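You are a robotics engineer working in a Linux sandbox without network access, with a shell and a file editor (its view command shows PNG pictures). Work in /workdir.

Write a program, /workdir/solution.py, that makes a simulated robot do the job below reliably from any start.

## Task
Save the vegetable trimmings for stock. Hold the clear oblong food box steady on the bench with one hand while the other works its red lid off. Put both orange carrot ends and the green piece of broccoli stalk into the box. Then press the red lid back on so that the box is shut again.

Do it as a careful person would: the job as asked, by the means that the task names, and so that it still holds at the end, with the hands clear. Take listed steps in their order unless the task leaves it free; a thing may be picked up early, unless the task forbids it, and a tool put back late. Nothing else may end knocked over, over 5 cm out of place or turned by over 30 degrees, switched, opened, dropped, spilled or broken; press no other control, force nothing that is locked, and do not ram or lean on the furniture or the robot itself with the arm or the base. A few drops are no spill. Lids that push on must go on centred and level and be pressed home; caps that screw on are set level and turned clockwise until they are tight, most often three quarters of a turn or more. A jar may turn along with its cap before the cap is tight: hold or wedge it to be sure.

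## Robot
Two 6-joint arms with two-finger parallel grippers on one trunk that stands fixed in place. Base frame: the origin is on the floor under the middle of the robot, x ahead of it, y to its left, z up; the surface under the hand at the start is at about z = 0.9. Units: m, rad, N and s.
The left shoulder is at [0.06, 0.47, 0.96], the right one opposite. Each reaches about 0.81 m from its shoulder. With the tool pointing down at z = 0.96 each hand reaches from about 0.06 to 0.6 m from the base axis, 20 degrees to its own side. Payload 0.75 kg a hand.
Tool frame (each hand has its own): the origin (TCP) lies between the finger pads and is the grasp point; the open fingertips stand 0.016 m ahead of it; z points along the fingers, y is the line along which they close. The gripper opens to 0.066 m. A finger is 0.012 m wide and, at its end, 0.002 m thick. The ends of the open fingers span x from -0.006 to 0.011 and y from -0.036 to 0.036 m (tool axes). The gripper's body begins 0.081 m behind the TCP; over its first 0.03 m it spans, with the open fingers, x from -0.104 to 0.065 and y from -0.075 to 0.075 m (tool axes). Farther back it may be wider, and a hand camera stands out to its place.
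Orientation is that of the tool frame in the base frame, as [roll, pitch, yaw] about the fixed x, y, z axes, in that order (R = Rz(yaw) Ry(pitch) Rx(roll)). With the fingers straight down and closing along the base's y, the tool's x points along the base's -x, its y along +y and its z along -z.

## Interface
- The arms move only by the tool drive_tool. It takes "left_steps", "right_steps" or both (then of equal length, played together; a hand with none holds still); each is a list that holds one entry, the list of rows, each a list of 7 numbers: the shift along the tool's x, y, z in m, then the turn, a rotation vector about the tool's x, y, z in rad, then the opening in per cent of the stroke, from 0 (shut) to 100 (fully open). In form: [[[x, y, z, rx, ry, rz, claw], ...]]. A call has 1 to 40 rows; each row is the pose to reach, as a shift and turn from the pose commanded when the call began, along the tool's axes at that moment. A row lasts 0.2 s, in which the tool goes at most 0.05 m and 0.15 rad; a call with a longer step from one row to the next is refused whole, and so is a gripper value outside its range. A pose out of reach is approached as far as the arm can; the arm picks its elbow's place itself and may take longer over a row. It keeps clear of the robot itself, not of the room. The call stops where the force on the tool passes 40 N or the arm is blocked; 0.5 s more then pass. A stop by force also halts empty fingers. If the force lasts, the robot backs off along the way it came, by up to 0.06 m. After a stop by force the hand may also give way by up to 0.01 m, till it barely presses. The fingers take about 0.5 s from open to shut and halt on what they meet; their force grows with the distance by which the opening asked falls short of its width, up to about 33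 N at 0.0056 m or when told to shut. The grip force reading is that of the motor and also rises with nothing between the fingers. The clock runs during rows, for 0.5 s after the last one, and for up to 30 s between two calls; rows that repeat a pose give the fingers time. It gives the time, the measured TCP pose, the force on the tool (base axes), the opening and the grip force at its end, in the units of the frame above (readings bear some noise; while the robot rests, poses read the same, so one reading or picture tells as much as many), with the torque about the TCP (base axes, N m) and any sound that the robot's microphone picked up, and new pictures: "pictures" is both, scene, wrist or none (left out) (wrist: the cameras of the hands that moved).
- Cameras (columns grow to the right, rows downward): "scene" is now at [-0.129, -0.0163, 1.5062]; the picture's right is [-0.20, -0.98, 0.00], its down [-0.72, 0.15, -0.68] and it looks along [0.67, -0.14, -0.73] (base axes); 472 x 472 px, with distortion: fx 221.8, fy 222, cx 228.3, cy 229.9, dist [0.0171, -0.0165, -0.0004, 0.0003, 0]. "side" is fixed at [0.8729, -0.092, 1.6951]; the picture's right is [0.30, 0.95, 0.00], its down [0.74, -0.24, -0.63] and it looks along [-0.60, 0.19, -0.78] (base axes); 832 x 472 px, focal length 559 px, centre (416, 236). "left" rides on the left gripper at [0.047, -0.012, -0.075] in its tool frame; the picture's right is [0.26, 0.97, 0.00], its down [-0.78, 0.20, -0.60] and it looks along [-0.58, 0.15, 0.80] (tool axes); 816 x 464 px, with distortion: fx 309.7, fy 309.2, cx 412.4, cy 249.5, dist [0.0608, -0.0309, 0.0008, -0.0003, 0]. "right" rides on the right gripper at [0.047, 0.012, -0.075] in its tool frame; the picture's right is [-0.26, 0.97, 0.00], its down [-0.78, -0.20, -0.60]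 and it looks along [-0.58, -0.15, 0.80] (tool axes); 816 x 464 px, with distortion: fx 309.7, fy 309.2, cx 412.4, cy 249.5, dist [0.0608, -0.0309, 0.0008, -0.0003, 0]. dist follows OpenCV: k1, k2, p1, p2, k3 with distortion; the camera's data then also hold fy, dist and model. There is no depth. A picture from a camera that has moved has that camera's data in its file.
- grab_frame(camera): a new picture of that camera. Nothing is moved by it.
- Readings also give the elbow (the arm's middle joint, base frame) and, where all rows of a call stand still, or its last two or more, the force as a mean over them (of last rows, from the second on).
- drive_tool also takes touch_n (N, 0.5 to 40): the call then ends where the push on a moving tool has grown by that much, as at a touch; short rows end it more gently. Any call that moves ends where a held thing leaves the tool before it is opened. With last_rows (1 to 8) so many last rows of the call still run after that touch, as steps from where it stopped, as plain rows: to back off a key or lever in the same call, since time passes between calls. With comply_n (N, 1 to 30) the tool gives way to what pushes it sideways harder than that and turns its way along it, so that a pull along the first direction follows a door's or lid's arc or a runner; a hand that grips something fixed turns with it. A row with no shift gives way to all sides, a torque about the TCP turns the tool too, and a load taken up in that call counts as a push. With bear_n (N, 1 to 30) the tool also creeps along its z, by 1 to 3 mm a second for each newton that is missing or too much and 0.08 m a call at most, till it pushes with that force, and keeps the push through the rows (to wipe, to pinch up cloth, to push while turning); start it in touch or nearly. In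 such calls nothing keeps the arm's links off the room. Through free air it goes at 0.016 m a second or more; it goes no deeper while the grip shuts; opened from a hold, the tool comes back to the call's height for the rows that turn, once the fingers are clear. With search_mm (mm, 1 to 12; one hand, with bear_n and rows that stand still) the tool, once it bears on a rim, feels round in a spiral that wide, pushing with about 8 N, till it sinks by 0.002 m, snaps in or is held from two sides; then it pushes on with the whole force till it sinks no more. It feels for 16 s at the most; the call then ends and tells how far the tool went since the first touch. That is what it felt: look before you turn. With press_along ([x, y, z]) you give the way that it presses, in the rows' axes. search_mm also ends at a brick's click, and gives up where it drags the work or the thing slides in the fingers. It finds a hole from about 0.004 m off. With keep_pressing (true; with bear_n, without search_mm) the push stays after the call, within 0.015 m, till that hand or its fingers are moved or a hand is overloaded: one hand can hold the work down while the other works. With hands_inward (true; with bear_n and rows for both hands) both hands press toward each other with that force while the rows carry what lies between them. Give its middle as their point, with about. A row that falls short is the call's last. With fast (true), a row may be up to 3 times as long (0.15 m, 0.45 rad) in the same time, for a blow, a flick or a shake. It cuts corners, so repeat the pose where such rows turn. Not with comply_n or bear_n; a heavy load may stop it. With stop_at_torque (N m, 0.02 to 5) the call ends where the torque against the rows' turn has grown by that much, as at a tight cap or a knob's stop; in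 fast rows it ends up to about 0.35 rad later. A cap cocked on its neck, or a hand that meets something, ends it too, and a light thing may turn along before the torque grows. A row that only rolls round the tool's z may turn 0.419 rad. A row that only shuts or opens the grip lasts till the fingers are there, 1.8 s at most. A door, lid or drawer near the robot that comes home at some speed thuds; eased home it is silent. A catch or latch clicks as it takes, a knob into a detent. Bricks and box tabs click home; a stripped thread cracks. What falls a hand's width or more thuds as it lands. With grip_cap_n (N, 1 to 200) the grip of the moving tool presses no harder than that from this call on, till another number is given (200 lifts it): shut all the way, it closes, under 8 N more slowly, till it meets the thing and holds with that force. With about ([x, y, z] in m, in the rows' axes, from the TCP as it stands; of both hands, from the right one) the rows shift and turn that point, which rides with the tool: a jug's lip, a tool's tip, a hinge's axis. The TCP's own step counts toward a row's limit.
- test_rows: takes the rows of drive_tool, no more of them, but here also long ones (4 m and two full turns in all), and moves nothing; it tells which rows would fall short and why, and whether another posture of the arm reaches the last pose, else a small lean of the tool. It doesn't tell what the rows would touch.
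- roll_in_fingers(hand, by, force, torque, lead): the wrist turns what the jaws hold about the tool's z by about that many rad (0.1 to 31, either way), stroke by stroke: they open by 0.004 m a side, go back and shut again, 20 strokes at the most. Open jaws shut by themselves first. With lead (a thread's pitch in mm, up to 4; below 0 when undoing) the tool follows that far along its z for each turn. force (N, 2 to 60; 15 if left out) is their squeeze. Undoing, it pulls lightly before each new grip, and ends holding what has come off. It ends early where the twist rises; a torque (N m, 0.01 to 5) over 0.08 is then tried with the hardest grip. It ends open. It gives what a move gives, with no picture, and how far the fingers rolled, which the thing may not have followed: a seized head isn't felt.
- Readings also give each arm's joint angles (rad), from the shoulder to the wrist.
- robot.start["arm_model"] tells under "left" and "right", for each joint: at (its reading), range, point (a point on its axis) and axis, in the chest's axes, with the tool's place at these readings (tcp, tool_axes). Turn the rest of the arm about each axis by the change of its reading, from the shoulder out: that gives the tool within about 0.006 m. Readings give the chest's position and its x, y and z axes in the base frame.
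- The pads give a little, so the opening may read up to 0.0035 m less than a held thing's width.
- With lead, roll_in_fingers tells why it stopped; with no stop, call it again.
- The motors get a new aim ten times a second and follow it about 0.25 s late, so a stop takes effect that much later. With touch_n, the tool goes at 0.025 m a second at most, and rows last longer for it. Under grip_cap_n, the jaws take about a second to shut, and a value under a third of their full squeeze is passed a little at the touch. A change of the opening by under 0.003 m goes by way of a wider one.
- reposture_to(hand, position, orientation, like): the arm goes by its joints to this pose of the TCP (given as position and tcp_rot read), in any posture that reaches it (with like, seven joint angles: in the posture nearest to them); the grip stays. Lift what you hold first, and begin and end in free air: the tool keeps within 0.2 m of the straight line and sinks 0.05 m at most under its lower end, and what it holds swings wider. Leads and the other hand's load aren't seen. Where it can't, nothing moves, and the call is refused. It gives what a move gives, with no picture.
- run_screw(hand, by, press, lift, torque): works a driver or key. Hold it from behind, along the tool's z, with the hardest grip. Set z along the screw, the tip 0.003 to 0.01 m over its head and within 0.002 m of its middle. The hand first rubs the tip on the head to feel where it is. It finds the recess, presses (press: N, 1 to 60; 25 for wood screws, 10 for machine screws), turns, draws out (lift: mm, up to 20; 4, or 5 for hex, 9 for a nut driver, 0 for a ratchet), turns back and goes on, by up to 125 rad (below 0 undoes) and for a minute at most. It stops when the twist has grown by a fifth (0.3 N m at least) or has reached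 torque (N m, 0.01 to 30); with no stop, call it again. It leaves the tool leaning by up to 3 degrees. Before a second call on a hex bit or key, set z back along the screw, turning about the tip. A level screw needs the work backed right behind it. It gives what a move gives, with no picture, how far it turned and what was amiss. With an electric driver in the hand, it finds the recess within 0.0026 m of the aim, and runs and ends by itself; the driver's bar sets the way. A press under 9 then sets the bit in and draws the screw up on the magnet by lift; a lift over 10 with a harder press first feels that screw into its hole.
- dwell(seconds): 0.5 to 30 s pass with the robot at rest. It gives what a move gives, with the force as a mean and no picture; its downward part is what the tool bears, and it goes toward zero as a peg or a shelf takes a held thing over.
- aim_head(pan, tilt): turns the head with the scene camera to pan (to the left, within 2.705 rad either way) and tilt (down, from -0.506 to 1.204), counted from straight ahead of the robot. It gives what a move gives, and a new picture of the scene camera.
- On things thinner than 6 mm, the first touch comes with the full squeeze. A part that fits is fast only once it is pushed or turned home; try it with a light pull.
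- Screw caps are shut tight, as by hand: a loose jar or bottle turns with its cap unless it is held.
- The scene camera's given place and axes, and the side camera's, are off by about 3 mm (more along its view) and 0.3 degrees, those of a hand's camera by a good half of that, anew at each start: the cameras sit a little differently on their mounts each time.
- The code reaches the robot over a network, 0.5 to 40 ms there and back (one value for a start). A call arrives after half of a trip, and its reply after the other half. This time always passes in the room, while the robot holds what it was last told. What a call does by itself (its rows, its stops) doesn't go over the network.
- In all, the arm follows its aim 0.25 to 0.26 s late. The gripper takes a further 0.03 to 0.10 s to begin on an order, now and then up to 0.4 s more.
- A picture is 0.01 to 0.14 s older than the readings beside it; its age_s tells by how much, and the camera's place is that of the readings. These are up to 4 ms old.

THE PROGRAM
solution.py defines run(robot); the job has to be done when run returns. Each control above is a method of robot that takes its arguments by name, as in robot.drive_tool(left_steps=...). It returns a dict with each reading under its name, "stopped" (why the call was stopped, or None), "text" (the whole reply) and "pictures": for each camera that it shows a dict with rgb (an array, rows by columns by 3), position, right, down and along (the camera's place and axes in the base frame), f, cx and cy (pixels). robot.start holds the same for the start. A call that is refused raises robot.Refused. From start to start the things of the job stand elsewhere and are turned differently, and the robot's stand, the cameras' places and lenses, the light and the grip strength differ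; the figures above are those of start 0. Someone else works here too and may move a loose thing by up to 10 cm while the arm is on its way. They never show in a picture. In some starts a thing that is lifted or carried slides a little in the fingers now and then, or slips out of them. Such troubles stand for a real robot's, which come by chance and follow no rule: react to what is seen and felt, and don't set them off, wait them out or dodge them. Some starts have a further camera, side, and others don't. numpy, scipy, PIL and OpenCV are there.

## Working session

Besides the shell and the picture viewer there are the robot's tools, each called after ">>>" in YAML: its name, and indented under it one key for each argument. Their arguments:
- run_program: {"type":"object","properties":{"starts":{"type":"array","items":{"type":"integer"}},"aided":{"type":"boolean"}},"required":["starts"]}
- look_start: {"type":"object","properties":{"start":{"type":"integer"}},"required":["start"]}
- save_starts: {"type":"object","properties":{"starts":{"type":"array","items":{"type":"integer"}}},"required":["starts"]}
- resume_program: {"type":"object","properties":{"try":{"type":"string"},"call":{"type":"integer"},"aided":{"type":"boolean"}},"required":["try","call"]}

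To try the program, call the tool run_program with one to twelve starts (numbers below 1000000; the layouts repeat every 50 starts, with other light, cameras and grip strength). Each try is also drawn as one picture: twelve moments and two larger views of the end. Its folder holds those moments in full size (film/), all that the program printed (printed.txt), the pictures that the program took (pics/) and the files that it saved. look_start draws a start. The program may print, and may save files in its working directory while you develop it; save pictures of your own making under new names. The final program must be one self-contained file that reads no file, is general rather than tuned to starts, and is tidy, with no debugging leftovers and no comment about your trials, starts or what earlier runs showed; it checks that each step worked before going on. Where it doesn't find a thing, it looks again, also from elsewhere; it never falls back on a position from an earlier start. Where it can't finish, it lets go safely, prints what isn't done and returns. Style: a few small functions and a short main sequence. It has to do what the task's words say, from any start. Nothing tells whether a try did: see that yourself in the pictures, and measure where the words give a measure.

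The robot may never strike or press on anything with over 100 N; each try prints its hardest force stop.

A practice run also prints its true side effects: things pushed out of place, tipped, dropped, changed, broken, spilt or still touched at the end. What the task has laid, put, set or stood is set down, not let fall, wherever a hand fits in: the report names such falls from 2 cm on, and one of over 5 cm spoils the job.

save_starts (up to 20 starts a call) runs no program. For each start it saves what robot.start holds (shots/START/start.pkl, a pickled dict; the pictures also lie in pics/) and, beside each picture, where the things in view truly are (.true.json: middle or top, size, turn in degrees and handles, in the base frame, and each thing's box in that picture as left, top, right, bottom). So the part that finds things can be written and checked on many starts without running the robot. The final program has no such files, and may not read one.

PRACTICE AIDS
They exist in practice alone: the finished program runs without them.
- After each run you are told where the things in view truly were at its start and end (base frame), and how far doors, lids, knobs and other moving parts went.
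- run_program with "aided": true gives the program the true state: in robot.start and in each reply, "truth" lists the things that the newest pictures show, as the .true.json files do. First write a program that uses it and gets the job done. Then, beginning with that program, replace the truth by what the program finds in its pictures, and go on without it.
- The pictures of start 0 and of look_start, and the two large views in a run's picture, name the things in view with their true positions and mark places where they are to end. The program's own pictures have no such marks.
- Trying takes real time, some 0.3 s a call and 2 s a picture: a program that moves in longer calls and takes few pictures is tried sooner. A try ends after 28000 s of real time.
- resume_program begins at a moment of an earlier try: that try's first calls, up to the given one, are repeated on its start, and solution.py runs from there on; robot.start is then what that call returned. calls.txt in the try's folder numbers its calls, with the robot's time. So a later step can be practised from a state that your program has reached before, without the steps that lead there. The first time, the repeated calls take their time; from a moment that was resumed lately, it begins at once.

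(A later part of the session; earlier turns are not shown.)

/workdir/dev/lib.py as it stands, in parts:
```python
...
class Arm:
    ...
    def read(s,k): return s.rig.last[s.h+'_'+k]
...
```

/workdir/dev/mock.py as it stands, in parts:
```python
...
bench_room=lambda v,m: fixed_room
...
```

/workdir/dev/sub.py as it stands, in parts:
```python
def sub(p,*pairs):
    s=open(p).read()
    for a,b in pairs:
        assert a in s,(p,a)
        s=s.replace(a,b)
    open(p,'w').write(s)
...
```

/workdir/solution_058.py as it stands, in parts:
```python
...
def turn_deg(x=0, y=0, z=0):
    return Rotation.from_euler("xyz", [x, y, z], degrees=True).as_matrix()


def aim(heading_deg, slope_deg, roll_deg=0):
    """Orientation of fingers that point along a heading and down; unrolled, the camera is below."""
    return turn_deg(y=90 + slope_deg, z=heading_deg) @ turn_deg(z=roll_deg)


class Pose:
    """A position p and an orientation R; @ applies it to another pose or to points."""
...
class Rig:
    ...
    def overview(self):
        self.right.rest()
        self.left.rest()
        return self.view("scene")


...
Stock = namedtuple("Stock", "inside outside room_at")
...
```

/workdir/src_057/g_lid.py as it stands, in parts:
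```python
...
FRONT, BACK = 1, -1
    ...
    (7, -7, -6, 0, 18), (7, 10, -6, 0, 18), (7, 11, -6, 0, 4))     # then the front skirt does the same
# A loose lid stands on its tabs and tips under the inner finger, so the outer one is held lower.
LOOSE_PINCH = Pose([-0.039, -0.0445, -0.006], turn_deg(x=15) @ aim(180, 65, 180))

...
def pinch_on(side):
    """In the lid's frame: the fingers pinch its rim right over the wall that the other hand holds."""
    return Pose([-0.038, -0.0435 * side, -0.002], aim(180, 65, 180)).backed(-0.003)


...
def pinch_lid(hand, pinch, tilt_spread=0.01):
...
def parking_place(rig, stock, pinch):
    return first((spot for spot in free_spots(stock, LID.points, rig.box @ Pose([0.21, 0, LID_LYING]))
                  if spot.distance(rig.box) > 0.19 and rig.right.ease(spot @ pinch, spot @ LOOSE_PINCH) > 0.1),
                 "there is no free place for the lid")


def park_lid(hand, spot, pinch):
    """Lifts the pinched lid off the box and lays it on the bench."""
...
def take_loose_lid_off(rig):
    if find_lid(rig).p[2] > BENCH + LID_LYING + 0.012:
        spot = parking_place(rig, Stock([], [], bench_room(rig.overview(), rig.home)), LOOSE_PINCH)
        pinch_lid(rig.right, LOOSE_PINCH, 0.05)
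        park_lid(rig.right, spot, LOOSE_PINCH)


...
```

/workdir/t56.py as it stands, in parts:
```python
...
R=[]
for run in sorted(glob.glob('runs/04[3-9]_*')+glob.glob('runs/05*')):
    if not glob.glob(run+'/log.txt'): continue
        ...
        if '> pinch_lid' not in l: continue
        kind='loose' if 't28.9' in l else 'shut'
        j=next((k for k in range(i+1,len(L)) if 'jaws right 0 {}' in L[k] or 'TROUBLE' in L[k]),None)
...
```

```bash
cd /workdir && python3 - <<'E'
exec(open('dev/sub.py').read())
sub('src/g_lid.py',
("""# A loose lid stands on its tabs and tips under the inner finger, so the outer one is held lower.
LOOSE_PINCH = Pose([-0.039, -0.0445, -0.006], turn_deg(x=15) @ aim(180, 65, 180))""",
"""# A loose lid stands on its tabs. The inner finger tips it till its skirt meets the bench; the hand leans with it.
LOOSE_PINCH = Pose([-0.039, -0.0435, -0.0125], turn_deg(x=22) @ aim(180, 65, 180))"""),
("""        spot = parking_place(rig, Stock([], [], bench_room(rig.overview(), rig.home)), LOOSE_PINCH)
        pinch_lid(rig.right, LOOSE_PINCH, 0.05)
        park_lid(rig.right, spot, LOOSE_PINCH)""",
"""        spot = parking_place(rig, Stock([], [], bench_room(rig.overview(), rig.home)), pinch_on(FRONT))
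        pinch_lid(rig.right, LOOSE_PINCH, 0.05)
        park_lid(rig.right, spot, pinch_on(FRONT))"""))
E
./build.sh dev/trace.py; cat dev/mock.py | head -70; (time OMP_NUM_THREADS=1 timeout 500 python3 dev/mock.py) 2>&1 | tail -45
```

```text
# kinematic mock of the robot and of perception, for planning/reach checks
exec(open('/workdir/dev/o2.py').read())
import io,contextlib
class W: pass
class Ref(Exception): pass
class MockRobot:
    Refused=Ref
    def __init__(s,st): s.start={k:v for k,v in st.items()}
def setup(s,box=None,veg=None):
    st=pickle.load(open(f'/workdir/shots/{s}/start.pkl','rb')); T=TRUE(s); c=[t for t in T if t['name']=='lid'][0]['centre']
    W.origin=on_bench(c[0],c[1],-90); W.box=W.origin if box is None else box(W.origin); W.lid=W.box.moved(LID_SHUT*UP)
    W.veg=[[k,on_bench(*t['centre'][:2],t['yaw'])] for k in(CARROT,STALK) for t in T if t['name']==k.name]
    if veg: veg(W.veg)
    W.held={}; W.width={'left':STROKE,'right':STROKE}; W.notes=[]; W.moves=0; W.shut=True; W.rows=0; W.minq5=9; W.low=9; W.picks=[]
    return MockRobot(st)
def fixed_room(points):
    l=W.origin.inverse()@points; p=l[...,:2]
    d=[p[...,1]+0.07,np.linalg.norm(p-[-0.22,0.315],axis=-1)-0.135,np.linalg.norm(p-[0.29,0.22],axis=-1)-0.06,0.33-p[...,1],np.linalg.norm(p-[-0.44,0.225],axis=-1)-0.06]
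    for k,P in [(BOX,W.box),(LID,W.lid)]+W.veg: d.append(outside_by(P.inverse()@points,k.half_sides,k.radius)-0.004)
    if W.shut: d.append(outside_by(W.box.inverse()@points-[0,0.055,0],LID.half_sides,LID.radius)-0.01)
    return np.min(d,0)
bench_room=lambda v,m: fixed_room
Rig.view=lambda s,c: c
class _V(str):
    rgb=np.zeros((1,1,3)); hue=0
    def without(s,*a): return s
Hand.look=lambda s: _V(s.name)
Hand.learn_errors=lambda s,a,b: 0
Hand.width=property(lambda s: W.width[s.name])
def find_box(rig):
    lid=spot_lid(rig); rig.box=on_bench(*lid.p[:2],lid.yaw_deg); rig.home=rig.home or rig.box
    for hand in (rig.right,rig.left):
        for l in LID_LOOKOUTS[hand.name]: hand.travel(lid@l)
        hand.rest()
fit_lid=lambda *a,**k: W.lid
fit_box=lambda *a,**k: W.box
def find_things(v,kind,*a,**k): return [Thing(LID,W.lid)] if kind is LID else [Thing(kk,P) for kk,P in W.veg if kk is kind]
def drive(s,poses,**o):
    if 'grip_cap_n' in o or s.opening>W.width[s.name]+1e-6 or s.name not in W.held and s.opening>0.0516 or s.name not in W.held and s.opening!=0.0515:
        P=s.pose; w=s.opening
        if s.name in W.held and w>W.width[s.name]:
            i=W.held.pop(s.name)[0]
            if isinstance(i,int): p=W.veg[i][1]; W.veg[i][1]=on_bench(*p.p[:2],p.yaw_deg)
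            if i=='lid' and W.lid.p[2]>0.95: W.lid=W.box.moved(LID_SHUT*UP); W.shut=s.rig.shut=True
        elif s.name in W.held: w=W.width[s.name]
        elif 'grip_cap_n' in o and w==0.0515: w=0.063; W.held[s.name]=('box',None)
        elif 'grip_cap_n' in o and w==0:
            for i,(k,Q) in enumerate(W.veg):
                if np.linalg.norm(Q.p-P.p)<0.012: W.held[s.name]=(i,P.inverse()@Q); w=2*k.half_sides[1]; W.picks.append(s.name[0]+k.name[0]+'%d'%np.degrees(np.arccos(min(1,-P.R[2,2]))).round())
            if s.name not in W.held and np.linalg.norm((W.box.inverse()@P.p)[:2]-[0.03,-0.043])<0.003: W.held[s.name]=('slide',P.inverse()@W.box); w=0.007; W.picks.append('SLIDE')
            if s.name not in W.held: W.held[s.name]=('lid',P.inverse()@W.lid if W.lid.p[2]>0.95 else pinch_on(FRONT).inverse()); w=0.011
        W.width[s.name]=w
    for b,a in zip([s.command]+poses,poses):
        way=b.way_to(a); n=1+int(max(np.linalg.norm(way[:3])/0.042,np.linalg.norm(way[3:])/0.13))
        for i in range(n):
            q=s.chain.solve(b.moved(*np.split(way*(i+1)/n,2)),s.q); W.rows+=1
            if q is None: W.notes.append('noIK '+s.name); continue
            if np.abs(q-s.q).max()>0.45: W.notes.append('jump %s %s'%(s.name,(q-s.q).round(2)))
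            if q[4]<0.07: W.notes.append('singular %s %s'%(s.name,q.round(2)))
            s.q=q; P=s.pose; pts=P@hand_points(W.width[s.name]); h=W.held.get(s.name,(None,))[0]
            if pts[:,2].min()<BENCH: W.notes.append('bench %s %.3f'%(s.name,pts[:,2].min()))
            if gap([Thing(*v) for j,v in enumerate(W.veg) if np.linalg.norm(v[1].p-P.p)>0.025 and j!=h and v[1].distance(W.box)>0.06],pts)<0: W.notes.append('veg '+s.name)
            lb=W.origin.inverse()@pts
            if ((np.linalg.norm(lb[:,:2]-[0.29,0.22],axis=1)<0.06)&(lb[:,2]<0.1)).any(): W.notes.append('mug')
            if ((np.linalg.norm(lb[:,:2]-[-0.22,0.315],axis=1)<0.135)&(lb[:,2]<0.026)).any(): W.notes.append('plate')
    s.command=poses[-1]; W.moves+=1
    if s.name in W.held:
        i,rel=W.held[s.name]
        if isinstance(i,int): W.veg[i][1]=s.pose@rel
        if i=='slide':
0 OK picks=rc0 rc24 rb24 in c-36 c36 b0 rows=871   2s
1 OK picks=rc0 rc30 rb0 in c-36 c36 b0 rows=861   2s
2 OK picks=rb0 rc0 rc0 rb0 in c-36 c36 b0 rows=946   3s
3 OK picks=rc18 rc18 lc6 rc30 lb0 rb24 in c-36 c36 b0 rows=1219   5s
4 OK picks=rc24 rc36 lb12 rb30 in c-36 c36 b0 rows=999   5s
5 OK picks=rc12 rc0 rc12 rb36 in c-36 c36 b0 rows=1048   3s
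6 OK picks=rb18 rc0 rc36 rb18 in c-36 c36 b0 rows=939   3s
7 OK picks=rc30 rc24 rc36 lb12 rb30 in c-36 c36 b0 rows=1134   4s
8 OK picks=rc6 rc36 rb24 in c-36 c36 b0 rows=875   2s
9 OK picks=rc24 rc12 rc18 rc12 rb30 in c-36 c36 b0 rows=1141   4s
10 OK picks=rc18 rc24 rb6 in c-36 c36 b0 rows=896   2s
11 OK picks=rc0 rc30 rb12 in c-36 c36 b0 rows=840   2s
12 OK picks=rb18 rc18 rb30 lc12 rc30 in c-36 c0 b36 rows=1149   15s
13 OK picks=rb12 rc0 rc12 rb12 in c-36 c36 b0 rows=967   3s
14 OK picks=rc18 lc0 rc30 lb0 rb18 in c-36 c36 b0 rows=1128   7s
15 OK picks=rc12 lc24 rc24 lb0 rb24 in c-36 c36 b0 rows=1076   4s
16 OK picks=rc36 rc24 rb36 in c36 c-36 b0 rows=988   2s
17 OK picks=rb6 rc0 rc30 rb6 in c-36 c36 b0 rows=962   3s
18 OK picks=rb18 rc0 rc0 rb18 in c-36 c36 b0 rows=1052   3s
19 OK picks=rc0 rc24 rb18 in c-36 c36 b0 rows=868   2s
20 OK picks=rc18 rc0 rc18 lb0 rb30 in c-36 c36 b0 rows=1085   8s
21 OK picks=rc0 rc36 lb0 rb30 in c-36 c36 b0 rows=1000   3s
22 OK picks=rc12 rc6 rc12 rb12 in c-36 c36 b0 rows=1003   3s
23 OK picks=rc0 rc0 rc0 rb0 in c36 c-36 b0 rows=929   3s
24 OK picks=rc0 rc24 rb0 in c-36 c36 b0 rows=873   2s
25 OK picks=rc30 rc0 rc24 rb30 in c-36 c36 b0 rows=984   4s
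26 OK picks=rc12 rc24 rb6 in c-36 c36 b0 rows=873   2s
27 OK picks=rc0 rc0 rb0 in c-36 c36 b0 rows=889   2s
28 OK picks=rc12 rc12 rc12 rb0 in c-36 c36 b0 rows=1022   4s
29 OK picks=rc0 lc12 rc24 lb0 rb30 in c-36 c36 b0 rows=1098   5s
30 OK picks=rc6 rc24 rb18 in c-36 c36 b0 rows=902   2s
31 OK picks=rc24 rb36 lc30 rc24 in c-36 c0 b36 rows=993   3s
32 OK picks=rc0 rc6 rb12 in c36 c-36 b0 rows=893   2s
33 OK picks=rc12 rc12 rc6 lb12 rb30 in c36 c-36 b0 rows=1161   27s
34 OK picks=rc0 rc18 rb30 in c-36 c36 b0 rows=841   2s

real	1m26.344s
user	2m27.144s
sys	0m0.265s
```

>>> run_program:
  starts: [435,436,437,438,439,440,441,442,443,444,445,446]

```text
start 435: the program ran to its end; ended at 335 s after 235 calls; force stops 0; side effects: none; picture: runs/071_start435/film.png
truly, at the start (base frame, m): food box middle [0.31, -0.129, 0.93], turned -90.0 degrees; carrot end middle [0.425, -0.129, 0.908], turned 134.0 degrees; broccoli stalk middle [0.456, 0.097, 0.909], turned 118.0 degrees; carrot end middle [0.455, -0.057, 0.908], turned 63.0 degrees; lid middle [0.31, -0.129, 0.959], turned -90.0 degrees; coffee mug middle [0.53, -0.419, 0.947], turned 110.0 degrees; dirty plate middle [0.625, 0.091, 0.912], turned -90.0 degrees; sponge middle [0.535, 0.311, 0.916]
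truly, at the end (base frame, m): food box middle [0.318, -0.145, 0.93], turned -89.0 degrees; carrot end middle [0.313, -0.105, 0.912], turned 103.0 degrees; broccoli stalk middle [0.303, -0.144, 0.913], turned 91.0 degrees; carrot end middle [0.309, -0.183, 0.912], turned 12.0 degrees; coffee mug middle [0.53, -0.419, 0.947], turned 110.0 degrees; worn scouring pad middle [0.55, 0.5, 0.905]; lid middle [0.318, -0.145, 0.959], turned -89.0 degrees; sponge middle [0.535, 0.311, 0.916]; saucepan lid middle [0.682, -0.439, 1.015], turned 115.0 degrees; saucepan middle [0.647, -0.364, 0.949], turned 115.0 degrees
truly, parts that move: dial turns from 0 (shut) to 355 (open) degrees: 0 at the start, 0 to 0 on the way, 0 at the end; top drawer slides from 0 (shut) to 420 (open) mm: 0 at the start, 0 to 0 on the way, 0 at the end; left cupboard door turns from 0 (shut) to 95 (open) degrees: 0 at the start, 0 to 0 on the way, 0 at the end
The trimmings are in the box and the box is shut.

start 436: the program ran to its end; ended at 352 s after 231 calls; force stops 0; side effects: none; picture: runs/071_start436/film.png
truly, at the start (base frame, m): food box middle [0.31, -0.132, 0.93], turned -90.0 degrees; carrot end middle [0.458, -0.189, 0.908], turned -158.0 degrees; broccoli stalk middle [0.292, 0.138, 0.909], turned 38.0 degrees; carrot end middle [0.304, -0.005, 0.908], turned 63.0 degrees; lid middle [0.31, -0.132, 0.959], turned -90.0 degrees; worn scouring pad middle [0.55, 0.45, 0.905]; sponge middle [0.535, 0.308, 0.916]; coffee mug middle [0.53, -0.422, 0.947], turned 110.0 degrees
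truly, at the end (base frame, m): food box middle [0.317, -0.141, 0.93], turned -89.0 degrees; carrot end middle [0.312, -0.102, 0.912], turned 172.0 degrees; broccoli stalk middle [0.307, -0.132, 0.913], turned 2.0 degrees; carrot end middle [0.312, -0.177, 0.912], turned -10.0 degrees; coffee mug middle [0.53, -0.422, 0.947], turned 110.0 degrees; worn scouring pad middle [0.55, 0.45, 0.905]; lid middle [0.317, -0.141, 0.959], turned -89.0 degrees; sponge middle [0.535, 0.308, 0.916]; saucepan lid middle [0.682, -0.443, 1.015], turned 115.0 degrees; saucepan middle [0.647, -0.368, 0.949], turned 115.0 degrees
truly, parts that move: dial turns from 0 (shut) to 355 (open) degrees: 0 at the start, 0 to 0 on the way, 0 at the end; top drawer slides from 0 (shut) to 420 (open) mm: 0 at the start, 0 to 0 on the way, 0 at the end; left cupboard door turns from 0 (shut) to 95 (open) degrees: 0 at the start, 0 to 0 on the way, 0 at the end; middle drawer slides from 0 (shut) to 420 (open) mm: 0 at the start, 0 to 0 on the way, 0 at the end
The trimmings are in the box and the box is shut.

start 437: the program ran to its end; ended at 351 s after 234 calls; force stops 0; side effects: none; picture: runs/071_start437/film.png
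truly, at the start (base frame, m): food box middle [0.31, -0.186, 0.93], turned -90.0 degrees; carrot end middle [0.391, -0.088, 0.908], turned -85.0 degrees; broccoli stalk middle [0.304, 0.069, 0.909], turned -80.0 degrees; carrot end middle [0.425, 0.004, 0.908], turned 54.0 degrees; lid middle [0.31, -0.186, 0.959], turned -90.0 degrees; worn scouring pad middle [0.55, 0.45, 0.905]; sponge middle [0.535, 0.254, 0.916]; coffee mug middle [0.53, -0.476, 0.947], turned 110.0 degrees
truly, at the end (base frame, m): food box middle [0.317, -0.196, 0.93], turned -90.0 degrees; carrot end middle [0.311, -0.158, 0.912], turned -132.0 degrees; broccoli stalk middle [0.309, -0.194, 0.913], turned -179.0 degrees; carrot end middle [0.307, -0.23, 0.912], turned 7.0 degrees; coffee mug middle [0.53, -0.476, 0.947], turned 110.0 degrees; lid middle [0.317, -0.196, 0.959], turned -90.0 degrees; worn scouring pad middle [0.55, 0.45, 0.905]; sponge middle [0.535, 0.254, 0.916]; saucepan lid middle [0.682, -0.496, 1.015], turned 115.0 degrees; saucepan middle [0.647, -0.421, 0.949], turned 115.0 degrees
truly, parts that move: dial turns from 0 (shut) to 355 (open) degrees: 0 at the start, 0 to 0 on the way, 0 at the end; top drawer slides from 0 (shut) to 420 (open) mm: 0 at the start, 0 to 0 on the way, 0 at the end; left cupboard door turns from 0 (shut) to 95 (open) degrees: 0 at the start, 0 to 0 on the way, 0 at the end
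The trimmings are in the box and the box is shut.

start 438: the program ran to its end; ended at 389 s after 278 calls; force stops 0; side effects: none; picture: runs/071_start438/film.png
truly, at the start (base frame, m): food box middle [0.31, -0.158, 0.93], turned -90.0 degrees; carrot end middle [0.452, -0.076, 0.908], turned -126.0 degrees; broccoli stalk middle [0.407, -0.136, 0.909], turned 144.0 degrees; carrot end middle [0.386, 0.01, 0.908], turned 33.0 degrees; lid middle [0.31, -0.158, 0.959], turned -90.0 degrees; worn scouring pad middle [0.55, 0.5, 0.905]; sponge middle [0.535, 0.282, 0.916]; coffee mug middle [0.53, -0.448, 0.947], turned 110.0 degrees
truly, at the end (base frame, m): food box middle [0.317, -0.167, 0.93], turned -90.0 degrees; carrot end middle [0.312, -0.131, 0.912], turned -170.0 degrees; broccoli stalk middle [0.315, -0.167, 0.913], turned 180.0 degrees; carrot end middle [0.306, -0.204, 0.912], turned 4.0 degrees; coffee mug middle [0.53, -0.448, 0.947], turned 110.0 degrees; lid middle [0.317, -0.167, 0.959], turned -90.0 degrees; worn scouring pad middle [0.55, 0.5, 0.905]; sponge middle [0.535, 0.282, 0.916]; saucepan lid middle [0.682, -0.469, 1.015], turned 115.0 degrees; saucepan middle [0.647, -0.394, 0.949], turned 115.0 degrees
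truly, parts that move: dial turns from 0 (shut) to 355 (open) degrees: 0 at the start, 0 to 0 on the way, 0 at the end; top drawer slides from 0 (shut) to 420 (open) mm: 0 at the start, 0 to 0 on the way, 0 at the end; middle drawer slides from 0 (shut) to 420 (open) mm: 0 at the start, 0 to 0 on the way, 0 at the end; left cupboard door turns from 0 (shut) to 95 (open) degrees: 0 at the start, 0 to 0 on the way, 0 at the end
open_box: a move was stopped in row 8 (right hand): the held thing left the tool; the commanded pose is now the measured one
The trimmings are in the box and the box is shut.

start 439: the program ran to its end; ended at 327 s after 231 calls; force stops 0; side effects: none; picture: runs/071_start439/film.png
truly, at the start (base frame, m): food box middle [0.31, -0.202, 0.93], turned -90.0 degrees; carrot end middle [0.399, -0.106, 0.908], turned 172.0 degrees; broccoli stalk middle [0.438, -0.012, 0.909], turned 49.0 degrees; carrot end middle [0.413, -0.177, 0.908], turned -180.0 degrees; lid middle [0.31, -0.202, 0.959], turned -90.0 degrees; worn scouring pad middle [0.55, 0.45, 0.905]; coffee mug middle [0.53, -0.492, 0.947], turned 110.0 degrees; sponge middle [0.535, 0.238, 0.916]
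truly, at the end (base frame, m): food box middle [0.32, -0.213, 0.93], turned -90.0 degrees; carrot end middle [0.318, -0.248, 0.912], turned -67.0 degrees; broccoli stalk middle [0.317, -0.212, 0.913], turned 0.0 degrees; carrot end middle [0.318, -0.177, 0.912], turned 165.0 degrees; lid middle [0.32, -0.213, 0.959], turned -90.0 degrees; coffee mug middle [0.53, -0.492, 0.947], turned 110.0 degrees; worn scouring pad middle [0.55, 0.45, 0.905]; sponge middle [0.535, 0.238, 0.916]; saucepan lid middle [0.682, -0.513, 1.015], turned 115.0 degrees; saucepan middle [0.647, -0.438, 0.949], turned 115.0 degrees
truly, parts that move: dial turns from 0 (shut) to 355 (open) degrees: 0 at the start, 0 to 0 on the way, 0 at the end; top drawer slides from 0 (shut) to 420 (open) mm: 0 at the start, 0 to 0 on the way, 0 at the end; left cupboard door turns from 0 (shut) to 95 (open) degrees: 0 at the start, 0 to 0 on the way, 0 at the end
The trimmings are in the box and the box is shut.

start 440: the program ran to its end; ended at 299 s after 206 calls; force stops 0; side effects: none; picture: runs/071_start440/film.png
truly, at the start (base frame, m): food box middle [0.31, -0.193, 0.93], turned -90.0 degrees; carrot end middle [0.405, -0.143, 0.908], turned -121.0 degrees; broccoli stalk middle [0.252, -0.066, 0.909], turned 62.0 degrees; carrot end middle [0.454, -0.012, 0.908], turned 72.0 degrees; lid middle [0.31, -0.193, 0.959], turned -90.0 degrees; worn scouring pad middle [0.55, 0.45, 0.905]; coffee mug middle [0.53, -0.483, 0.947], turned 110.0 degrees; sponge middle [0.535, 0.247, 0.916]
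truly, at the end (base frame, m): food box middle [0.319, -0.204, 0.93], turned -89.0 degrees; carrot end middle [0.314, -0.166, 0.912], turned -150.0 degrees; broccoli stalk middle [0.315, -0.202, 0.913], turned 2.0 degrees; carrot end middle [0.325, -0.239, 0.912], turned -131.0 degrees; lid middle [0.319, -0.204, 0.959], turned -89.0 degrees; coffee mug middle [0.53, -0.483, 0.947], turned 110.0 degrees; worn scouring pad middle [0.55, 0.45, 0.905]; sponge middle [0.535, 0.247, 0.916]; saucepan lid middle [0.682, -0.504, 1.015], turned 115.0 degrees; saucepan middle [0.647, -0.429, 0.949], turned 115.0 degrees
truly, parts that move: dial turns from 0 (shut) to 355 (open) degrees: 0 at the start, 0 to 0 on the way, 0 at the end; top drawer slides from 0 (shut) to 420 (open) mm: 0 at the start, 0 to 0 on the way, 0 at the end; left cupboard door turns from 0 (shut) to 95 (open) degrees: 0 at the start, 0 to 0 on the way, 0 at the end
The trimmings are in the box and the box is shut.

start 441: the program ran to its end; ended at 331 s after 232 calls; force stops 0; side effects: none; picture: runs/071_start441/film.png
truly, at the start (base frame, m): food box middle [0.31, -0.175, 0.93], turned -90.0 degrees; carrot end middle [0.392, -0.13, 0.908], turned -94.0 degrees; broccoli stalk middle [0.276, 0.046, 0.909], turned -119.0 degrees; carrot end middle [0.341, 0.059, 0.908], turned 29.0 degrees; lid middle [0.31, -0.175, 0.959], turned -90.0 degrees; worn scouring pad middle [0.55, 0.45, 0.905]; sponge middle [0.535, 0.265, 0.916]; coffee mug middle [0.53, -0.465, 0.947], turned 110.0 degrees
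truly, at the end (base frame, m): food box middle [0.317, -0.181, 0.93], turned -88.0 degrees; carrot end middle [0.315, -0.144, 0.912], turned -90.0 degrees; broccoli stalk middle [0.315, -0.181, 0.913], turned -177.0 degrees; carrot end middle [0.314, -0.22, 0.912], turned -73.0 degrees; coffee mug middle [0.53, -0.465, 0.947], turned 110.0 degrees; lid middle [0.317, -0.181, 0.959], turned -88.0 degrees; worn scouring pad middle [0.55, 0.45, 0.905]; sponge middle [0.535, 0.265, 0.916]; saucepan lid middle [0.682, -0.485, 1.015], turned 115.0 degrees; saucepan middle [0.647, -0.41, 0.949], turned 115.0 degrees
truly, parts that move: dial turns from 0 (shut) to 355 (open) degrees: 0 at the start, 0 to 0 on the way, 0 at the end; top drawer slides from 0 (shut) to 420 (open) mm: 0 at the start, 0 to 0 on the way, 0 at the end; left cupboard door turns from 0 (shut) to 95 (open) degrees: 0 at the start, 0 to 0 on the way, 0 at the end; middle drawer slides from 0 (shut) to 420 (open) mm: 0 at the start, 0 to 0 on the way, 0 at the end
fill_box: the carrot end is not where it was
The trimmings are in the box and the box is shut.

start 442: the program ran to its end; ended at 440 s after 303 calls; force stops 0; side effects: none; picture: runs/071_start442/film.png
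truly, at the start (base frame, m): food box middle [0.31, -0.141, 0.93], turned -90.0 degrees; carrot end middle [0.434, -0.116, 0.908], turned 129.0 degrees; broccoli stalk middle [0.32, -0.018, 0.909], turned -22.0 degrees; carrot end middle [0.349, 0.125, 0.908], turned -88.0 degrees; lid middle [0.31, -0.141, 0.959], turned -90.0 degrees; coffee mug middle [0.53, -0.431, 0.947], turned 110.0 degrees; sponge middle [0.535, 0.299, 0.916]; dirty plate middle [0.625, 0.079, 0.912], turned -90.0 degrees
truly, at the end (base frame, m): food box middle [0.321, -0.15, 0.93], turned -89.0 degrees; carrot end middle [0.316, -0.113, 0.912], turned 144.0 degrees; broccoli stalk middle [0.321, -0.151, 0.913], turned 0.0 degrees; carrot end middle [0.306, -0.185, 0.912], turned -151.0 degrees; coffee mug middle [0.53, -0.431, 0.947], turned 110.0 degrees; worn scouring pad middle [0.55, 0.5, 0.905]; lid middle [0.321, -0.15, 0.959], turned -89.0 degrees; sponge middle [0.535, 0.299, 0.916]; saucepan lid middle [0.682, -0.452, 1.015], turned 115.0 degrees; saucepan middle [0.647, -0.377, 0.949], turned 115.0 degrees
truly, parts that move: dial turns from 0 (shut) to 355 (open) degrees: 0 at the start, 0 to 0 on the way, 0 at the end; top drawer slides from 0 (shut) to 420 (open) mm: 0 at the start, 0 to 0 on the way, 0 at the end; left cupboard door turns from 0 (shut) to 95 (open) degrees: 0 at the start, 0 to 0 on the way, 0 at the end; middle drawer slides from 0 (shut) to 420 (open) mm: 0 at the start, 0 to 0 on the way, 0 at the end
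fill_box: a move was stopped in row 8 (right hand): the held thing left the tool; the commanded pose is now the measured one
shut_box: the lid is not where it should be
let_go: a move was stopped in row 2 (right hand): the held thing left the tool; the commanded pose is now the measured one
shut_box: a move was stopped in row 6 (right hand): the held thing left the tool; the commanded pose is now the measured one
The trimmings are in the box and the box is shut.

start 443: the program ran to its end; ended at 341 s after 238 calls; force stops 0; side effects: none; picture: runs/071_start443/film.png
truly, at the start (base frame, m): food box middle [0.36, -0.126, 0.93], turned -90.0 degrees; carrot end middle [0.459, -0.074, 0.908], turned -38.0 degrees; broccoli stalk middle [0.31, 0.088, 0.909], turned -40.0 degrees; carrot end middle [0.456, 0.043, 0.908], turned 132.0 degrees; lid middle [0.36, -0.126, 0.959], turned -90.0 degrees; coffee mug middle [0.58, -0.416, 0.947], turned 110.0 degrees; sponge middle [0.585, 0.314, 0.916]
truly, at the end (base frame, m): food box middle [0.362, -0.14, 0.93], turned -89.0 degrees; carrot end middle [0.356, -0.101, 0.912], turned -67.0 degrees; broccoli stalk middle [0.353, -0.142, 0.913], turned -88.0 degrees; carrot end middle [0.352, -0.185, 0.912], turned 87.0 degrees; coffee mug middle [0.58, -0.416, 0.947], turned 110.0 degrees; lid middle [0.362, -0.14, 0.959], turned -89.0 degrees; worn scouring pad middle [0.6, 0.5, 0.905]; sponge middle [0.585, 0.314, 0.916]
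truly, parts that move: dial turns from 0 (shut) to 355 (open) degrees: 0 at the start, 0 to 0 on the way, 0 at the end; top drawer slides from 0 (shut) to 420 (open) mm: 0 at the start, 0 to 0 on the way, 0 at the end; left cupboard door turns from 0 (shut) to 95 (open) degrees: 0 at the start, 0 to 0 on the way, 0 at the end; middle drawer slides from 0 (shut) to 420 (open) mm: 0 at the start, 0 to 0 on the way, 0 at the end
The trimmings are in the box and the box is shut.

start 444: the program ran to its end; ended at 298 s after 210 calls; force stops 0; side effects: none; picture: runs/071_start444/film.png
truly, at the start (base frame, m): food box middle [0.36, -0.198, 0.93], turned -90.0 degrees; carrot end middle [0.445, -0.138, 0.908], turned 27.0 degrees; broccoli stalk middle [0.504, -0.062, 0.909], turned 47.0 degrees; carrot end middle [0.404, 0.058, 0.908], turned -16.0 degrees; lid middle [0.36, -0.198, 0.959], turned -90.0 degrees; worn scouring pad middle [0.6, 0.45, 0.905]; sponge middle [0.585, 0.242, 0.916]
truly, at the end (base frame, m): food box middle [0.368, -0.213, 0.93], turned -91.0 degrees; carrot end middle [0.365, -0.177, 0.912], turned 11.0 degrees; broccoli stalk middle [0.361, -0.212, 0.913], turned -2.0 degrees; carrot end middle [0.354, -0.25, 0.912], turned -78.0 degrees; lid middle [0.368, -0.213, 0.959], turned -91.0 degrees; coffee mug middle [0.58, -0.488, 0.947], turned 110.0 degrees; worn scouring pad middle [0.6, 0.45, 0.905]; sponge middle [0.585, 0.242, 0.916]
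truly, parts that move: dial turns from 0 (shut) to 355 (open) degrees: 0 at the start, 0 to 0 on the way, 0 at the end; top drawer slides from 0 (shut) to 420 (open) mm: 0 at the start, 0 to 0 on the way, 0 at the end; left cupboard door turns from 0 (shut) to 95 (open) degrees: 0 at the start, 0 to 0 on the way, 0 at the end; middle drawer slides from 0 (shut) to 420 (open) mm: 0 at the start, 0 to 0 on the way, 0 at the end
The trimmings are in the box and the box is shut.

start 445: the program ran to its end; ended at 362 s after 253 calls; force stops 0; side effects: none; picture: runs/071_start445/film.png
truly, at the start (base frame, m): food box middle [0.31, -0.216, 0.93], turned -90.0 degrees; carrot end middle [0.502, -0.214, 0.908], turned -4.0 degrees; broccoli stalk middle [0.318, -0.044, 0.909], turned -158.0 degrees; carrot end middle [0.382, 0.029, 0.908], turned -167.0 degrees; lid middle [0.31, -0.216, 0.959], turned -90.0 degrees; worn scouring pad middle [0.55, 0.45, 0.905]; coffee mug middle [0.53, -0.506, 0.947], turned 110.0 degrees; sponge middle [0.535, 0.224, 0.916]
truly, at the end (base frame, m): food box middle [0.321, -0.228, 0.93], turned -91.0 degrees; carrot end middle [0.316, -0.191, 0.912], turned -34.0 degrees; broccoli stalk middle [0.311, -0.23, 0.913], turned 177.0 degrees; carrot end middle [0.312, -0.264, 0.912], turned 161.0 degrees; lid middle [0.321, -0.228, 0.959], turned -91.0 degrees; coffee mug middle [0.53, -0.506, 0.947], turned 110.0 degrees; worn scouring pad middle [0.55, 0.45, 0.905]; saucepan lid middle [0.682, -0.527, 1.015], turned 115.0 degrees; sponge middle [0.535, 0.224, 0.916]; saucepan middle [0.647, -0.452, 0.949], turned 115.0 degrees
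truly, parts that move: dial turns from 0 (shut) to 355 (open) degrees: 0 at the start, 0 to 0 on the way, 0 at the end; top drawer slides from 0 (shut) to 420 (open) mm: 0 at the start, 0 to 0 on the way, 0 at the end; left cupboard door turns from 0 (shut) to 95 (open) degrees: 0 at the start, 0 to 0 on the way, 0 at the end; middle drawer slides from 0 (shut) to 420 (open) mm: 0 at the start, 0 to 0 on the way, 0 at the end
fill_box: the broccoli stalk is not where it was
The trimmings are in the box and the box is shut.

start 446: the program ran to its end; ended at 343 s after 234 calls; force stops 0; side effects: none; picture: runs/071_start446/film.png
truly, at the start (base frame, m): food box middle [0.36, -0.174, 0.93], turned -90.0 degrees; carrot end middle [0.468, -0.125, 0.908], turned -38.0 degrees; broccoli stalk middle [0.401, 0.087, 0.909], turned -12.0 degrees; carrot end middle [0.386, -0.025, 0.908], turned 58.0 degrees; lid middle [0.36, -0.174, 0.959], turned -90.0 degrees; sponge middle [0.585, 0.266, 0.916]; dirty plate middle [0.675, 0.046, 0.912], turned -90.0 degrees; coffee mug middle [0.58, -0.464, 0.947], turned 110.0 degrees
truly, at the end (base frame, m): food box middle [0.368, -0.186, 0.93], turned -92.0 degrees; carrot end middle [0.367, -0.146, 0.912], turned 141.0 degrees; broccoli stalk middle [0.358, -0.186, 0.913], turned -96.0 degrees; carrot end middle [0.366, -0.231, 0.912], turned 164.0 degrees; lid middle [0.368, -0.186, 0.959], turned -91.0 degrees; coffee mug middle [0.58, -0.464, 0.947], turned 110.0 degrees; worn scouring pad middle [0.6, 0.45, 0.905]; sponge middle [0.585, 0.266, 0.916]
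truly, parts that move: dial turns from 0 (shut) to 355 (open) degrees: 0 at the start, 0 to 0 on the way, 0 at the end; top drawer slides from 0 (shut) to 420 (open) mm: 0 at the start, 0 to 0 on the way, 0 at the end; middle drawer slides from 0 (shut) to 420 (open) mm: 0 at the start, 0 to 0 on the way, 0 at the end; left cupboard door turns from 0 (shut) to 95 (open) degrees: 0 at the start, 0 to 0 on the way, 0 at the end
The trimmings are in the box and the box is shut.
```

```bash
cd /workdir; cp -r src src_071; sed -i "s#glob.glob('runs/04\[3-9\]_\*')+glob.glob('runs/05\*')#glob.glob(sys.argv[1])#; s#'t28.9' in l#'-12.5' in l#" t56.py; python3 t56.py 'runs/071_*'; python3 t35.py 'runs/071_*'; awk '/> shut_box/{c++} c>=1' runs/071_start442/log.txt | sed 's/TRUE.*| lid/TRUE lid/' | cut -c1-180 | grep -v 'look right' | head -120
```

```text
22.5 071_start437  [ 2.6 -0.4  4.2] 0.0159 0.0108 [-2.1, -1.7] [] 
23.2 071_start444  [1.8 0.2 4.5] 0.0147 0.0109 [-1.9, -1.2] [] 
24.9 071_start435  [1.  0.8 4.6] 0.013 0.0109 [-1.8, -0.7] [] 
25.6 071_start436  [2.7 1.2 5.6] 0.0157 0.0108 [-1.7, -1.5] [] 
26.4 071_start443  [1.1 0.3 4.4] 0.0117 0.0108 [-2.0, -1.5] [] 
27.5 071_start442  [0.8 0.3 4.6] 0.0112 0.0108 [] [] a move was stopped in row 6 (right hand): the held thing le
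29.5 071_start440  [ 3.  -0.2  4. ] 0.0111 0.0108 [-2.4, -1.4] [] 
30.1 071_start442  [2.  0.6 4.8] 0.0118 0.0109 [-2.8, -2.1] [] 
30.2 071_start442  [2.2 1.  4.7] 0.0118 0.0108 [] [] the lid is not where it should be
30.6 071_start439  [1.  0.1 4.4] 0.0116 0.0106 [-1.7, -1.4] [] 
31.4 071_start446  [2.5 0.  4.4] 0.0116 0.0108 [-2.4, -1.6] [] 
32.6 071_start438  [3.  1.4 4.8] 0.0197 0.011 [-1.9, -2.1] [] 
33.3 071_start445  [ 3.5 -0.2  5.3] 0.0121 0.0109 [-2.4, -1.7] [] 
33.6 071_start441  [3.  1.6 4.3] 0.0116 0.0105 [-2.3, -1.9] [] 
> shut_box 
  > take_loose_lid_off 
    = spot_lid [ 315.1 -377.1  938.2] y-87.6 t2.5 
    = fit_lid [ 321.1 -383.1  926.3] y-90.2 t1.7 
  > lay_lid_on 
    = fit_box [ 306.  -148.9  899.8] y-89.9 t0.4 
    = trimmings_in car [ 311.5 -114.3  899.9] y0.0 t0.0, car [ 300.5 -186.2  899.9] y-0.0 t0.0 
    > pinch_lid right, [-39.  -43.5 -12.5] y-170.1 t32.8, 0.03
      = fit_lid [ 322. -383.  927.] y-90.0 t1.3 
      [212] go right [ 265. -361.  949.] off [-0.6  1.4 -1.4] [0.2 0.2 0.2] q [2.59 0.57 0.9  1.26] w 0.03
      = fit_lid [ 321.7 -382.7  926.9] y-90.4 t0.3 
      [214] go right [ 272. -351.  930.] off [-0.4  1.7  0.8] [ 0.2 -0.2  0. ] q [2.63 0.57 0.75 1.3 ] w 0.03
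      = fit_lid [ 321.7 -382.7  927.3] y-90.4 t0.3 
      [216] go right [ 278. -343.  914.] off [2.2 1.  4.7] [ 0.7 -0.9 -0. ] q [2.64 0.62 0.65 1.26] w 0.0304
      [217] jaws right 0 {'force': 5, 'rows': 8} -> 0.0118 3.7
      [218] jaws right 0 {} -> 0.0108 30.2
    = fit_lid  
    !! TROUBLE the lid is not where it should be
> let_go 
     [221] ** stopped in row 2 (right hand): the held thing left the tool; the commanded pose is now the measured one []
  !! TROUBLE a move was stopped in row 2 (right hand): the held thing left the tool; the commanded pose is now the measured one
> let_go 
  [223] jaws right 0.009 {} -> 0.008 0.1
  [226] jaws left 0.075 {} -> 0.066 0.1
> shut_box 
  > take_loose_lid_off 
    = spot_lid [ 317.6 -318.4  939.8] y-74.4 t4.1 
    = fit_lid [ 326.4 -321.7  926. ] y-78.9 t2.1 
  > lay_lid_on 
    = fit_box [ 307.  -149.3  898.6] y-89.6 t0.1 
    = trimmings_in car [ 311.6 -113.6  900. ] y0.0 t0.0, car [ 300.6 -185.5  900. ] y-0.0 t0.0 
    > pinch_lid right, [-39.  -43.5 -12.5] y-170.1 t32.8, 0.03
      = fit_lid [ 326.7 -321.5  927.5] y-78.6 t0.8 
      [237] go right [ 267. -311.  949.] off [-0.1  2.6  1.5] [-0.1 -0.  -0.1] q [2.51 0.55 0.83 1.29] w 0.03
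      = fit_lid [ 326.6 -322.   927.5] y-78.6 t0.7 
      [239] go right [ 272. -301.  931.] off [-0.1 -0.7 -0.3] [0.3 0.1 0.2] q [2.55 0.63 0.74 1.21] w 0.03
      = fit_lid [ 326.5 -321.8  927.6] y-78.7 t0.2 
      [241] go right [ 276. -292.  915.] off [0.8 0.3 4.6] [ 0.2 -0.5 -0.4] q [2.56 0.64 0.64 1.23] w 0.0304
      [242] jaws right 0 {'force': 5, 'rows': 8} -> 0.0112 10.5
      [243] jaws right 0 {} -> 0.0108 27.5
       [244] ** stopped in row 6 (right hand): the held thing left the tool; the commanded pose is now the measured one []
    !! TROUBLE a move was stopped in row 6 (right hand): the held thing left the tool; the commanded pose is now the measured one
> let_go 
  [246] jaws right 0.009 {} -> 0.008 0.0
  [249] jaws left 0.075 {} -> 0.066 0.1
> shut_box 
  > take_loose_lid_off 
    = spot_lid [ 333.6 -318.   924.2] y-71.2 t3.9 
    = fit_lid [ 330.1 -314.1  926.9] y-74.1 t2.4 
  > lay_lid_on 
    = fit_box [ 306.1 -148.1  898.9] y-89.9 t0.1 
    = trimmings_in car [ 311.6 -113.5  900. ] y0.0 t0.0, car [ 300.5 -185.5  899.9] y0.0 t0.0 
    > pinch_lid right, [-39.  -43.5 -12.5] y-170.1 t32.8, 0.03
      = fit_lid [ 331.2 -313.3  927.5] y-74.0 t1.6 
      [260] go right [ 271. -308.  950.] off [-1.5 -0.2 -0.5] [ 0.2  0.2 -0. ] q [2.49 0.63 0.89 1.12] w 0.03
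      = fit_lid [ 331.2 -313.3  927.7] y-74.3 t1.0 
      [262] go right [ 275. -296.  931.] off [-0.1  1.2 -1.5] [-0.2 -0.2  0.1] q [2.51 0.65 0.76 1.12] w 0.03
      = fit_lid [ 330.9 -312.5  927.3] y-74.5 t0.2 
      [264] go right [ 279. -287.  915.] off [2.  0.6 4.8] [ 0.6 -1.  -0.1] q [2.53 0.69 0.66 1.1 ] w 0.0301
      [265] jaws right 0 {'force': 5, 'rows': 8} -> 0.0118 4.9
      [266] jaws right 0 {} -> 0.0109 30.1
    = fit_lid [ 326.7 -310.9 1023.1] y-76.4 t21.4 
    = grip_on_lid [-36.5 -43.5  -2.8] y-178.4 t26.0 
    = trimmings_in  
    = fit_lid [ 300.7 -140.5 1011.1] y-89.7 t7.4 
    = grip_on_lid [-36.3 -43.5  -2.1] y-178.4 t25.7 
    [272] go right [ 255. -103.  995.] off [ 0.5 -0.3 -0.5] [-0.4  0.2 -0.3] q [1.76 0.21 1.1  2.43] w 0.0108
    [273] go right [ 255. -103.  983.] off [-0.7  2.  -1.9] [-0.  -0.1 -0.2] q [1.8  0.21 1.04 2.43] w 0.0108
    [274] go right [ 256. -116.  983.] off [-0.5  2.3  0. ] [ 0.2  0.  -0. ] q [1.83 0.23 1.05 2.39] w 0.0107
    [275] go right [ 256. -120.  978.] off [1.5 1.7 1.1] [-0.1 -0.  -0.3] q [1.95 0.35 0.92 2.27] w 0.0107
    [276] go right [ 251. -119.  970.] off [0.6 0.8 0.8] [ 0.4  0.6 -0.4] q [ 2.11 -0.05  0.64  2.58] w 0.0108
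    [277] go right [ 268. -119.  970.] off [0.1 1.4 0.9] [ 0.5  0.1 -0.5] q [ 2.09 -0.02  0.63  2.51] w 0.0108
    [278] go right [ 272. -119.  970.] off [0.8 1.7 2.8] [ 0.4 -0.2 -0.2] q [1.96 0.31 0.84 2.25] w 0.0107
    [279] jaws right 0.0197 {} -> 0.0197 0.2
    [280] go right [ 270. -139. 1018.] off [-0.3  1.9  2.3] [ 0.5 -0.1 -0.2] q [1.91 0.3  0.99 2.26] w 0.0197
  > press_lid 
    = fit_lid [ 318.1 -153.   969.8] y-89.6 t0.4 
    = is_home  
    = fit_lid [ 317.8 -153.2  970.3] y-89.7 t0.5 
    [285] go right [ 318. -153.  992.] off [ 0.4 -0.4 -1.5] [0.1 0.2 0.3] q [1.5  0.04 1.45 0.82] w 0.0
    = fit_lid [ 318.  -153.3  970.7] y-89.8 t0.6 
    [287] go right [ 318. -153.  967.] off [-0.4 -0.5 -0.4] [-0.1  0.1  0. ] q [1.56 0.03 1.37 0.83] w 0.0
       [288] **  ['heard: snap']
    [288] shove [ 317.4 -154.   965.4] y-179.7 t0.6 [6.3, 6.6, 16.1] 0.066
    [289] shove [ 317.3 -154.   965.4] y-179.7 t0.7 [7.7, 8.0, 18.0] 0.066
    [290] shove [ 317.4 -153.9  965.3] y-179.7 t1.1 [5.8, 6.5, 20.5] 0.066
    [291] go right [ 317. -154.  995.] off [-0.6 -0.8 -1.5] [-0.4  0.4 -0.1] q [1.5  0.03 1.45 0.83] w 0.0
    = fit_lid [ 318.  -152.6  968.9] y-89.9 t0.9 
    = is_home  
  = fit_lid [ 317.8 -152.6  968.5] y-89.9 t0.6 
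  = fit_lid [ 317.6 -152.7  968.7] y-89.9 t0.4 
> let_go 
  [300] jaws right 0.0746 {} -> 0.0656 0.1
  [303] jaws left 0.075 {} -> 0.066 0.0Traceback (most recent call last):
  File "/workdir/t35.py", line 12, in <module>
    T=[l for l in L[:i+g[1]] if 'TRUE' in l][-1]; tl=np.array(re.search(r'lid \[([^]]*)\]',T).group(1).split(),float); tb=np.array(re.search(r'foo \[([^]]*)\]',T).group(1).split(),float); ty=int(re.search(r'foo \[[^]]*\] y(-?\d+)',T).group(1))
      ~~~~~~~~~~~~~~~~~~~~~~~~~~~~~~~~~~~~~~^^^^
IndexError: list index out of range
```

```bash
cd /workdir && grep -B14 -A3 'row 8' runs/071_start438/log.txt | sed 's/TRUE foo/TRUE/' | cut -c1-200 | head -40; grep -B10 -A3 'row 8' runs/071_start442/log.txt | cut -c1-200 | head -24; cat src/f_trimmings.py | sed -n '/^def pick/,/^def carry/p'
```

```text
      [29] look right
      = trimmings_in bro [ 409.7 -138.7  898. ] y-36.8 t0.0, car [455.6 -77.8 900.1] y0.0 t0.0, car [389.7  10.6 900. ] y-0.0 t0.0 
    = take_stock in[] out[car [454.1 -78.1 900. ] y-0.0 t0.0, car [387.9   8.3 900. ] y-0.0 t0.0, bro [ 409.7 -138.7  898. ] y-36.8 t0.0] 
    > move_aside , in[] out[car [454.1 -78.1 900. ] y-0.0 t0.0, car [387.9   8.3 900. ] y-0.0 t0.0, bro [ 409.7 -138.7  898. ] y-36.8 t0.0], car [387.9   8.3 900. ] y-0.0 t0.0, 
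      > pick right, car [387.9   8.3 900. ] y-0.0 t0.0, [2.4 1.4 4.7] y-150.0 t30.0
        [32] look right
        = see_trimming car [390.3   8.6 900.6] y-0.0 t0.0 
        [33] go right [365.  -5. 957.] off [ 0.1 -0.8 -1.3] [-0.4  0.2 -0.2] q [ 1.38 -0.32  0.94  0.66] w 0.0499
        [34] go right [373.  -1. 944.] off [0.6 1.3 0.4] [ 0.1 -0.1  0. ] q [ 1.37 -0.32  0.9   0.66] w 0.0499
        [35] go right [380.   2. 931.] off [ 1.1 -0.7 -0.7] [-0.1 -0.   0. ] q [ 1.37 -0.32  0.87  0.65] w 0.0499
        [36] look right
        = see_trimming car [389.3   8.2 902.4] y-0.0 t0.0 
        [37] go right [392.  10. 907.] off [-0.8 -0.4 -0.7] [-0.1  0.3  0.1] q [ 1.34 -0.32  0.84  0.65] w 0.0499
        [38] jaws right 0 {'force': 12, 'rows': 7} -> 0.0307 9.2
           [39] ** stopped in row 8 (right hand): the held thing left the tool; the commanded pose is now the measured one []
        !! TROUBLE a move was stopped in row 8 (right hand): the held thing left the tool; the commanded pose is now the measured one
> let_go 
  [41] jaws right 0.009 {} -> 0.008 0.0
  [44] jaws left 0.0749 {} -> 0.0659 0.2
      [128] look right
      = see_trimming car [351.3 125.6 901.7] y-0.0 t0.0 
      [129] go right [331.  90. 962.] off [ 2.1 -0.7 -1.5] [0.3 0.2 0.1] q [ 1.21 -0.04  0.76  0.07] w 0.0497
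      [130] go right [335.  98. 952.] off [-1.3  0.  -1.4] [-0.2  0.3 -0.1] q [ 1.16 -0.05  0.78  0.09] w 0.0497
      [131] go right [340. 106. 941.] off [ 0.6  0.2 -1. ] [0.  0.  0.1] q [ 1.13 -0.04  0.77  0.08] w 0.0497
      [132] go right [344. 113. 931.] off [0.  0.6 0.1] [ 0.1 -0.1  0.1] q [ 1.09 -0.05  0.76  0.08] w 0.0497
      [133] look right
      = see_trimming car [350.3 124.7 903.5] y-0.0 t0.0 
      [134] go right [352. 127. 909.] off [ 0.1 -0.2  0.3] [ 0.   0.  -0.1] q [ 1.   -0.04  0.76  0.08] w 0.0497
      [135] jaws right 0 {'force': 12, 'rows': 7} -> 0.0307 11.2
         [136] ** stopped in row 8 (right hand): the held thing left the tool; the commanded pose is now the measured one []
      !! TROUBLE a move was stopped in row 8 (right hand): the held thing left the tool; the commanded pose is now the measured one
> let_go 
  [138] jaws right 0.009 {} -> 0.008 0.0
  [139] go right [ 338.   98. 1035.] off [-2.2 -0.1  1.3] [ 0.2 -0.  -0.1] q [ 1.09 -0.05  0.84  0.08] w 0.008
def pick(hand, thing, grasp):
    hand.rise()
    hand.opening = width_in(thing, grasp) + PLAY
    hand.travel((thing.pose @ grasp).backed(0.08))
    thing = see_trimming(hand, thing)
    hand.feel_down((thing.pose @ grasp).backed(0.03))
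    thing = see_trimming(hand, thing)
    hand.go(thing.pose @ grasp, step=0.008)
    hand.jaws(0, force=12, rows=7)
    check(0.012 < hand.width < width_in(thing, grasp) + 0.005, f"the fingers have missed the {thing.kind.name}")
    hand.refuge = hand.pose.moved(0.001 * UP)
    hand.rise()
    check(hand.width > 0.012, f"the {thing.kind.name} has slipped out")


def carry_to(hand, place):
```

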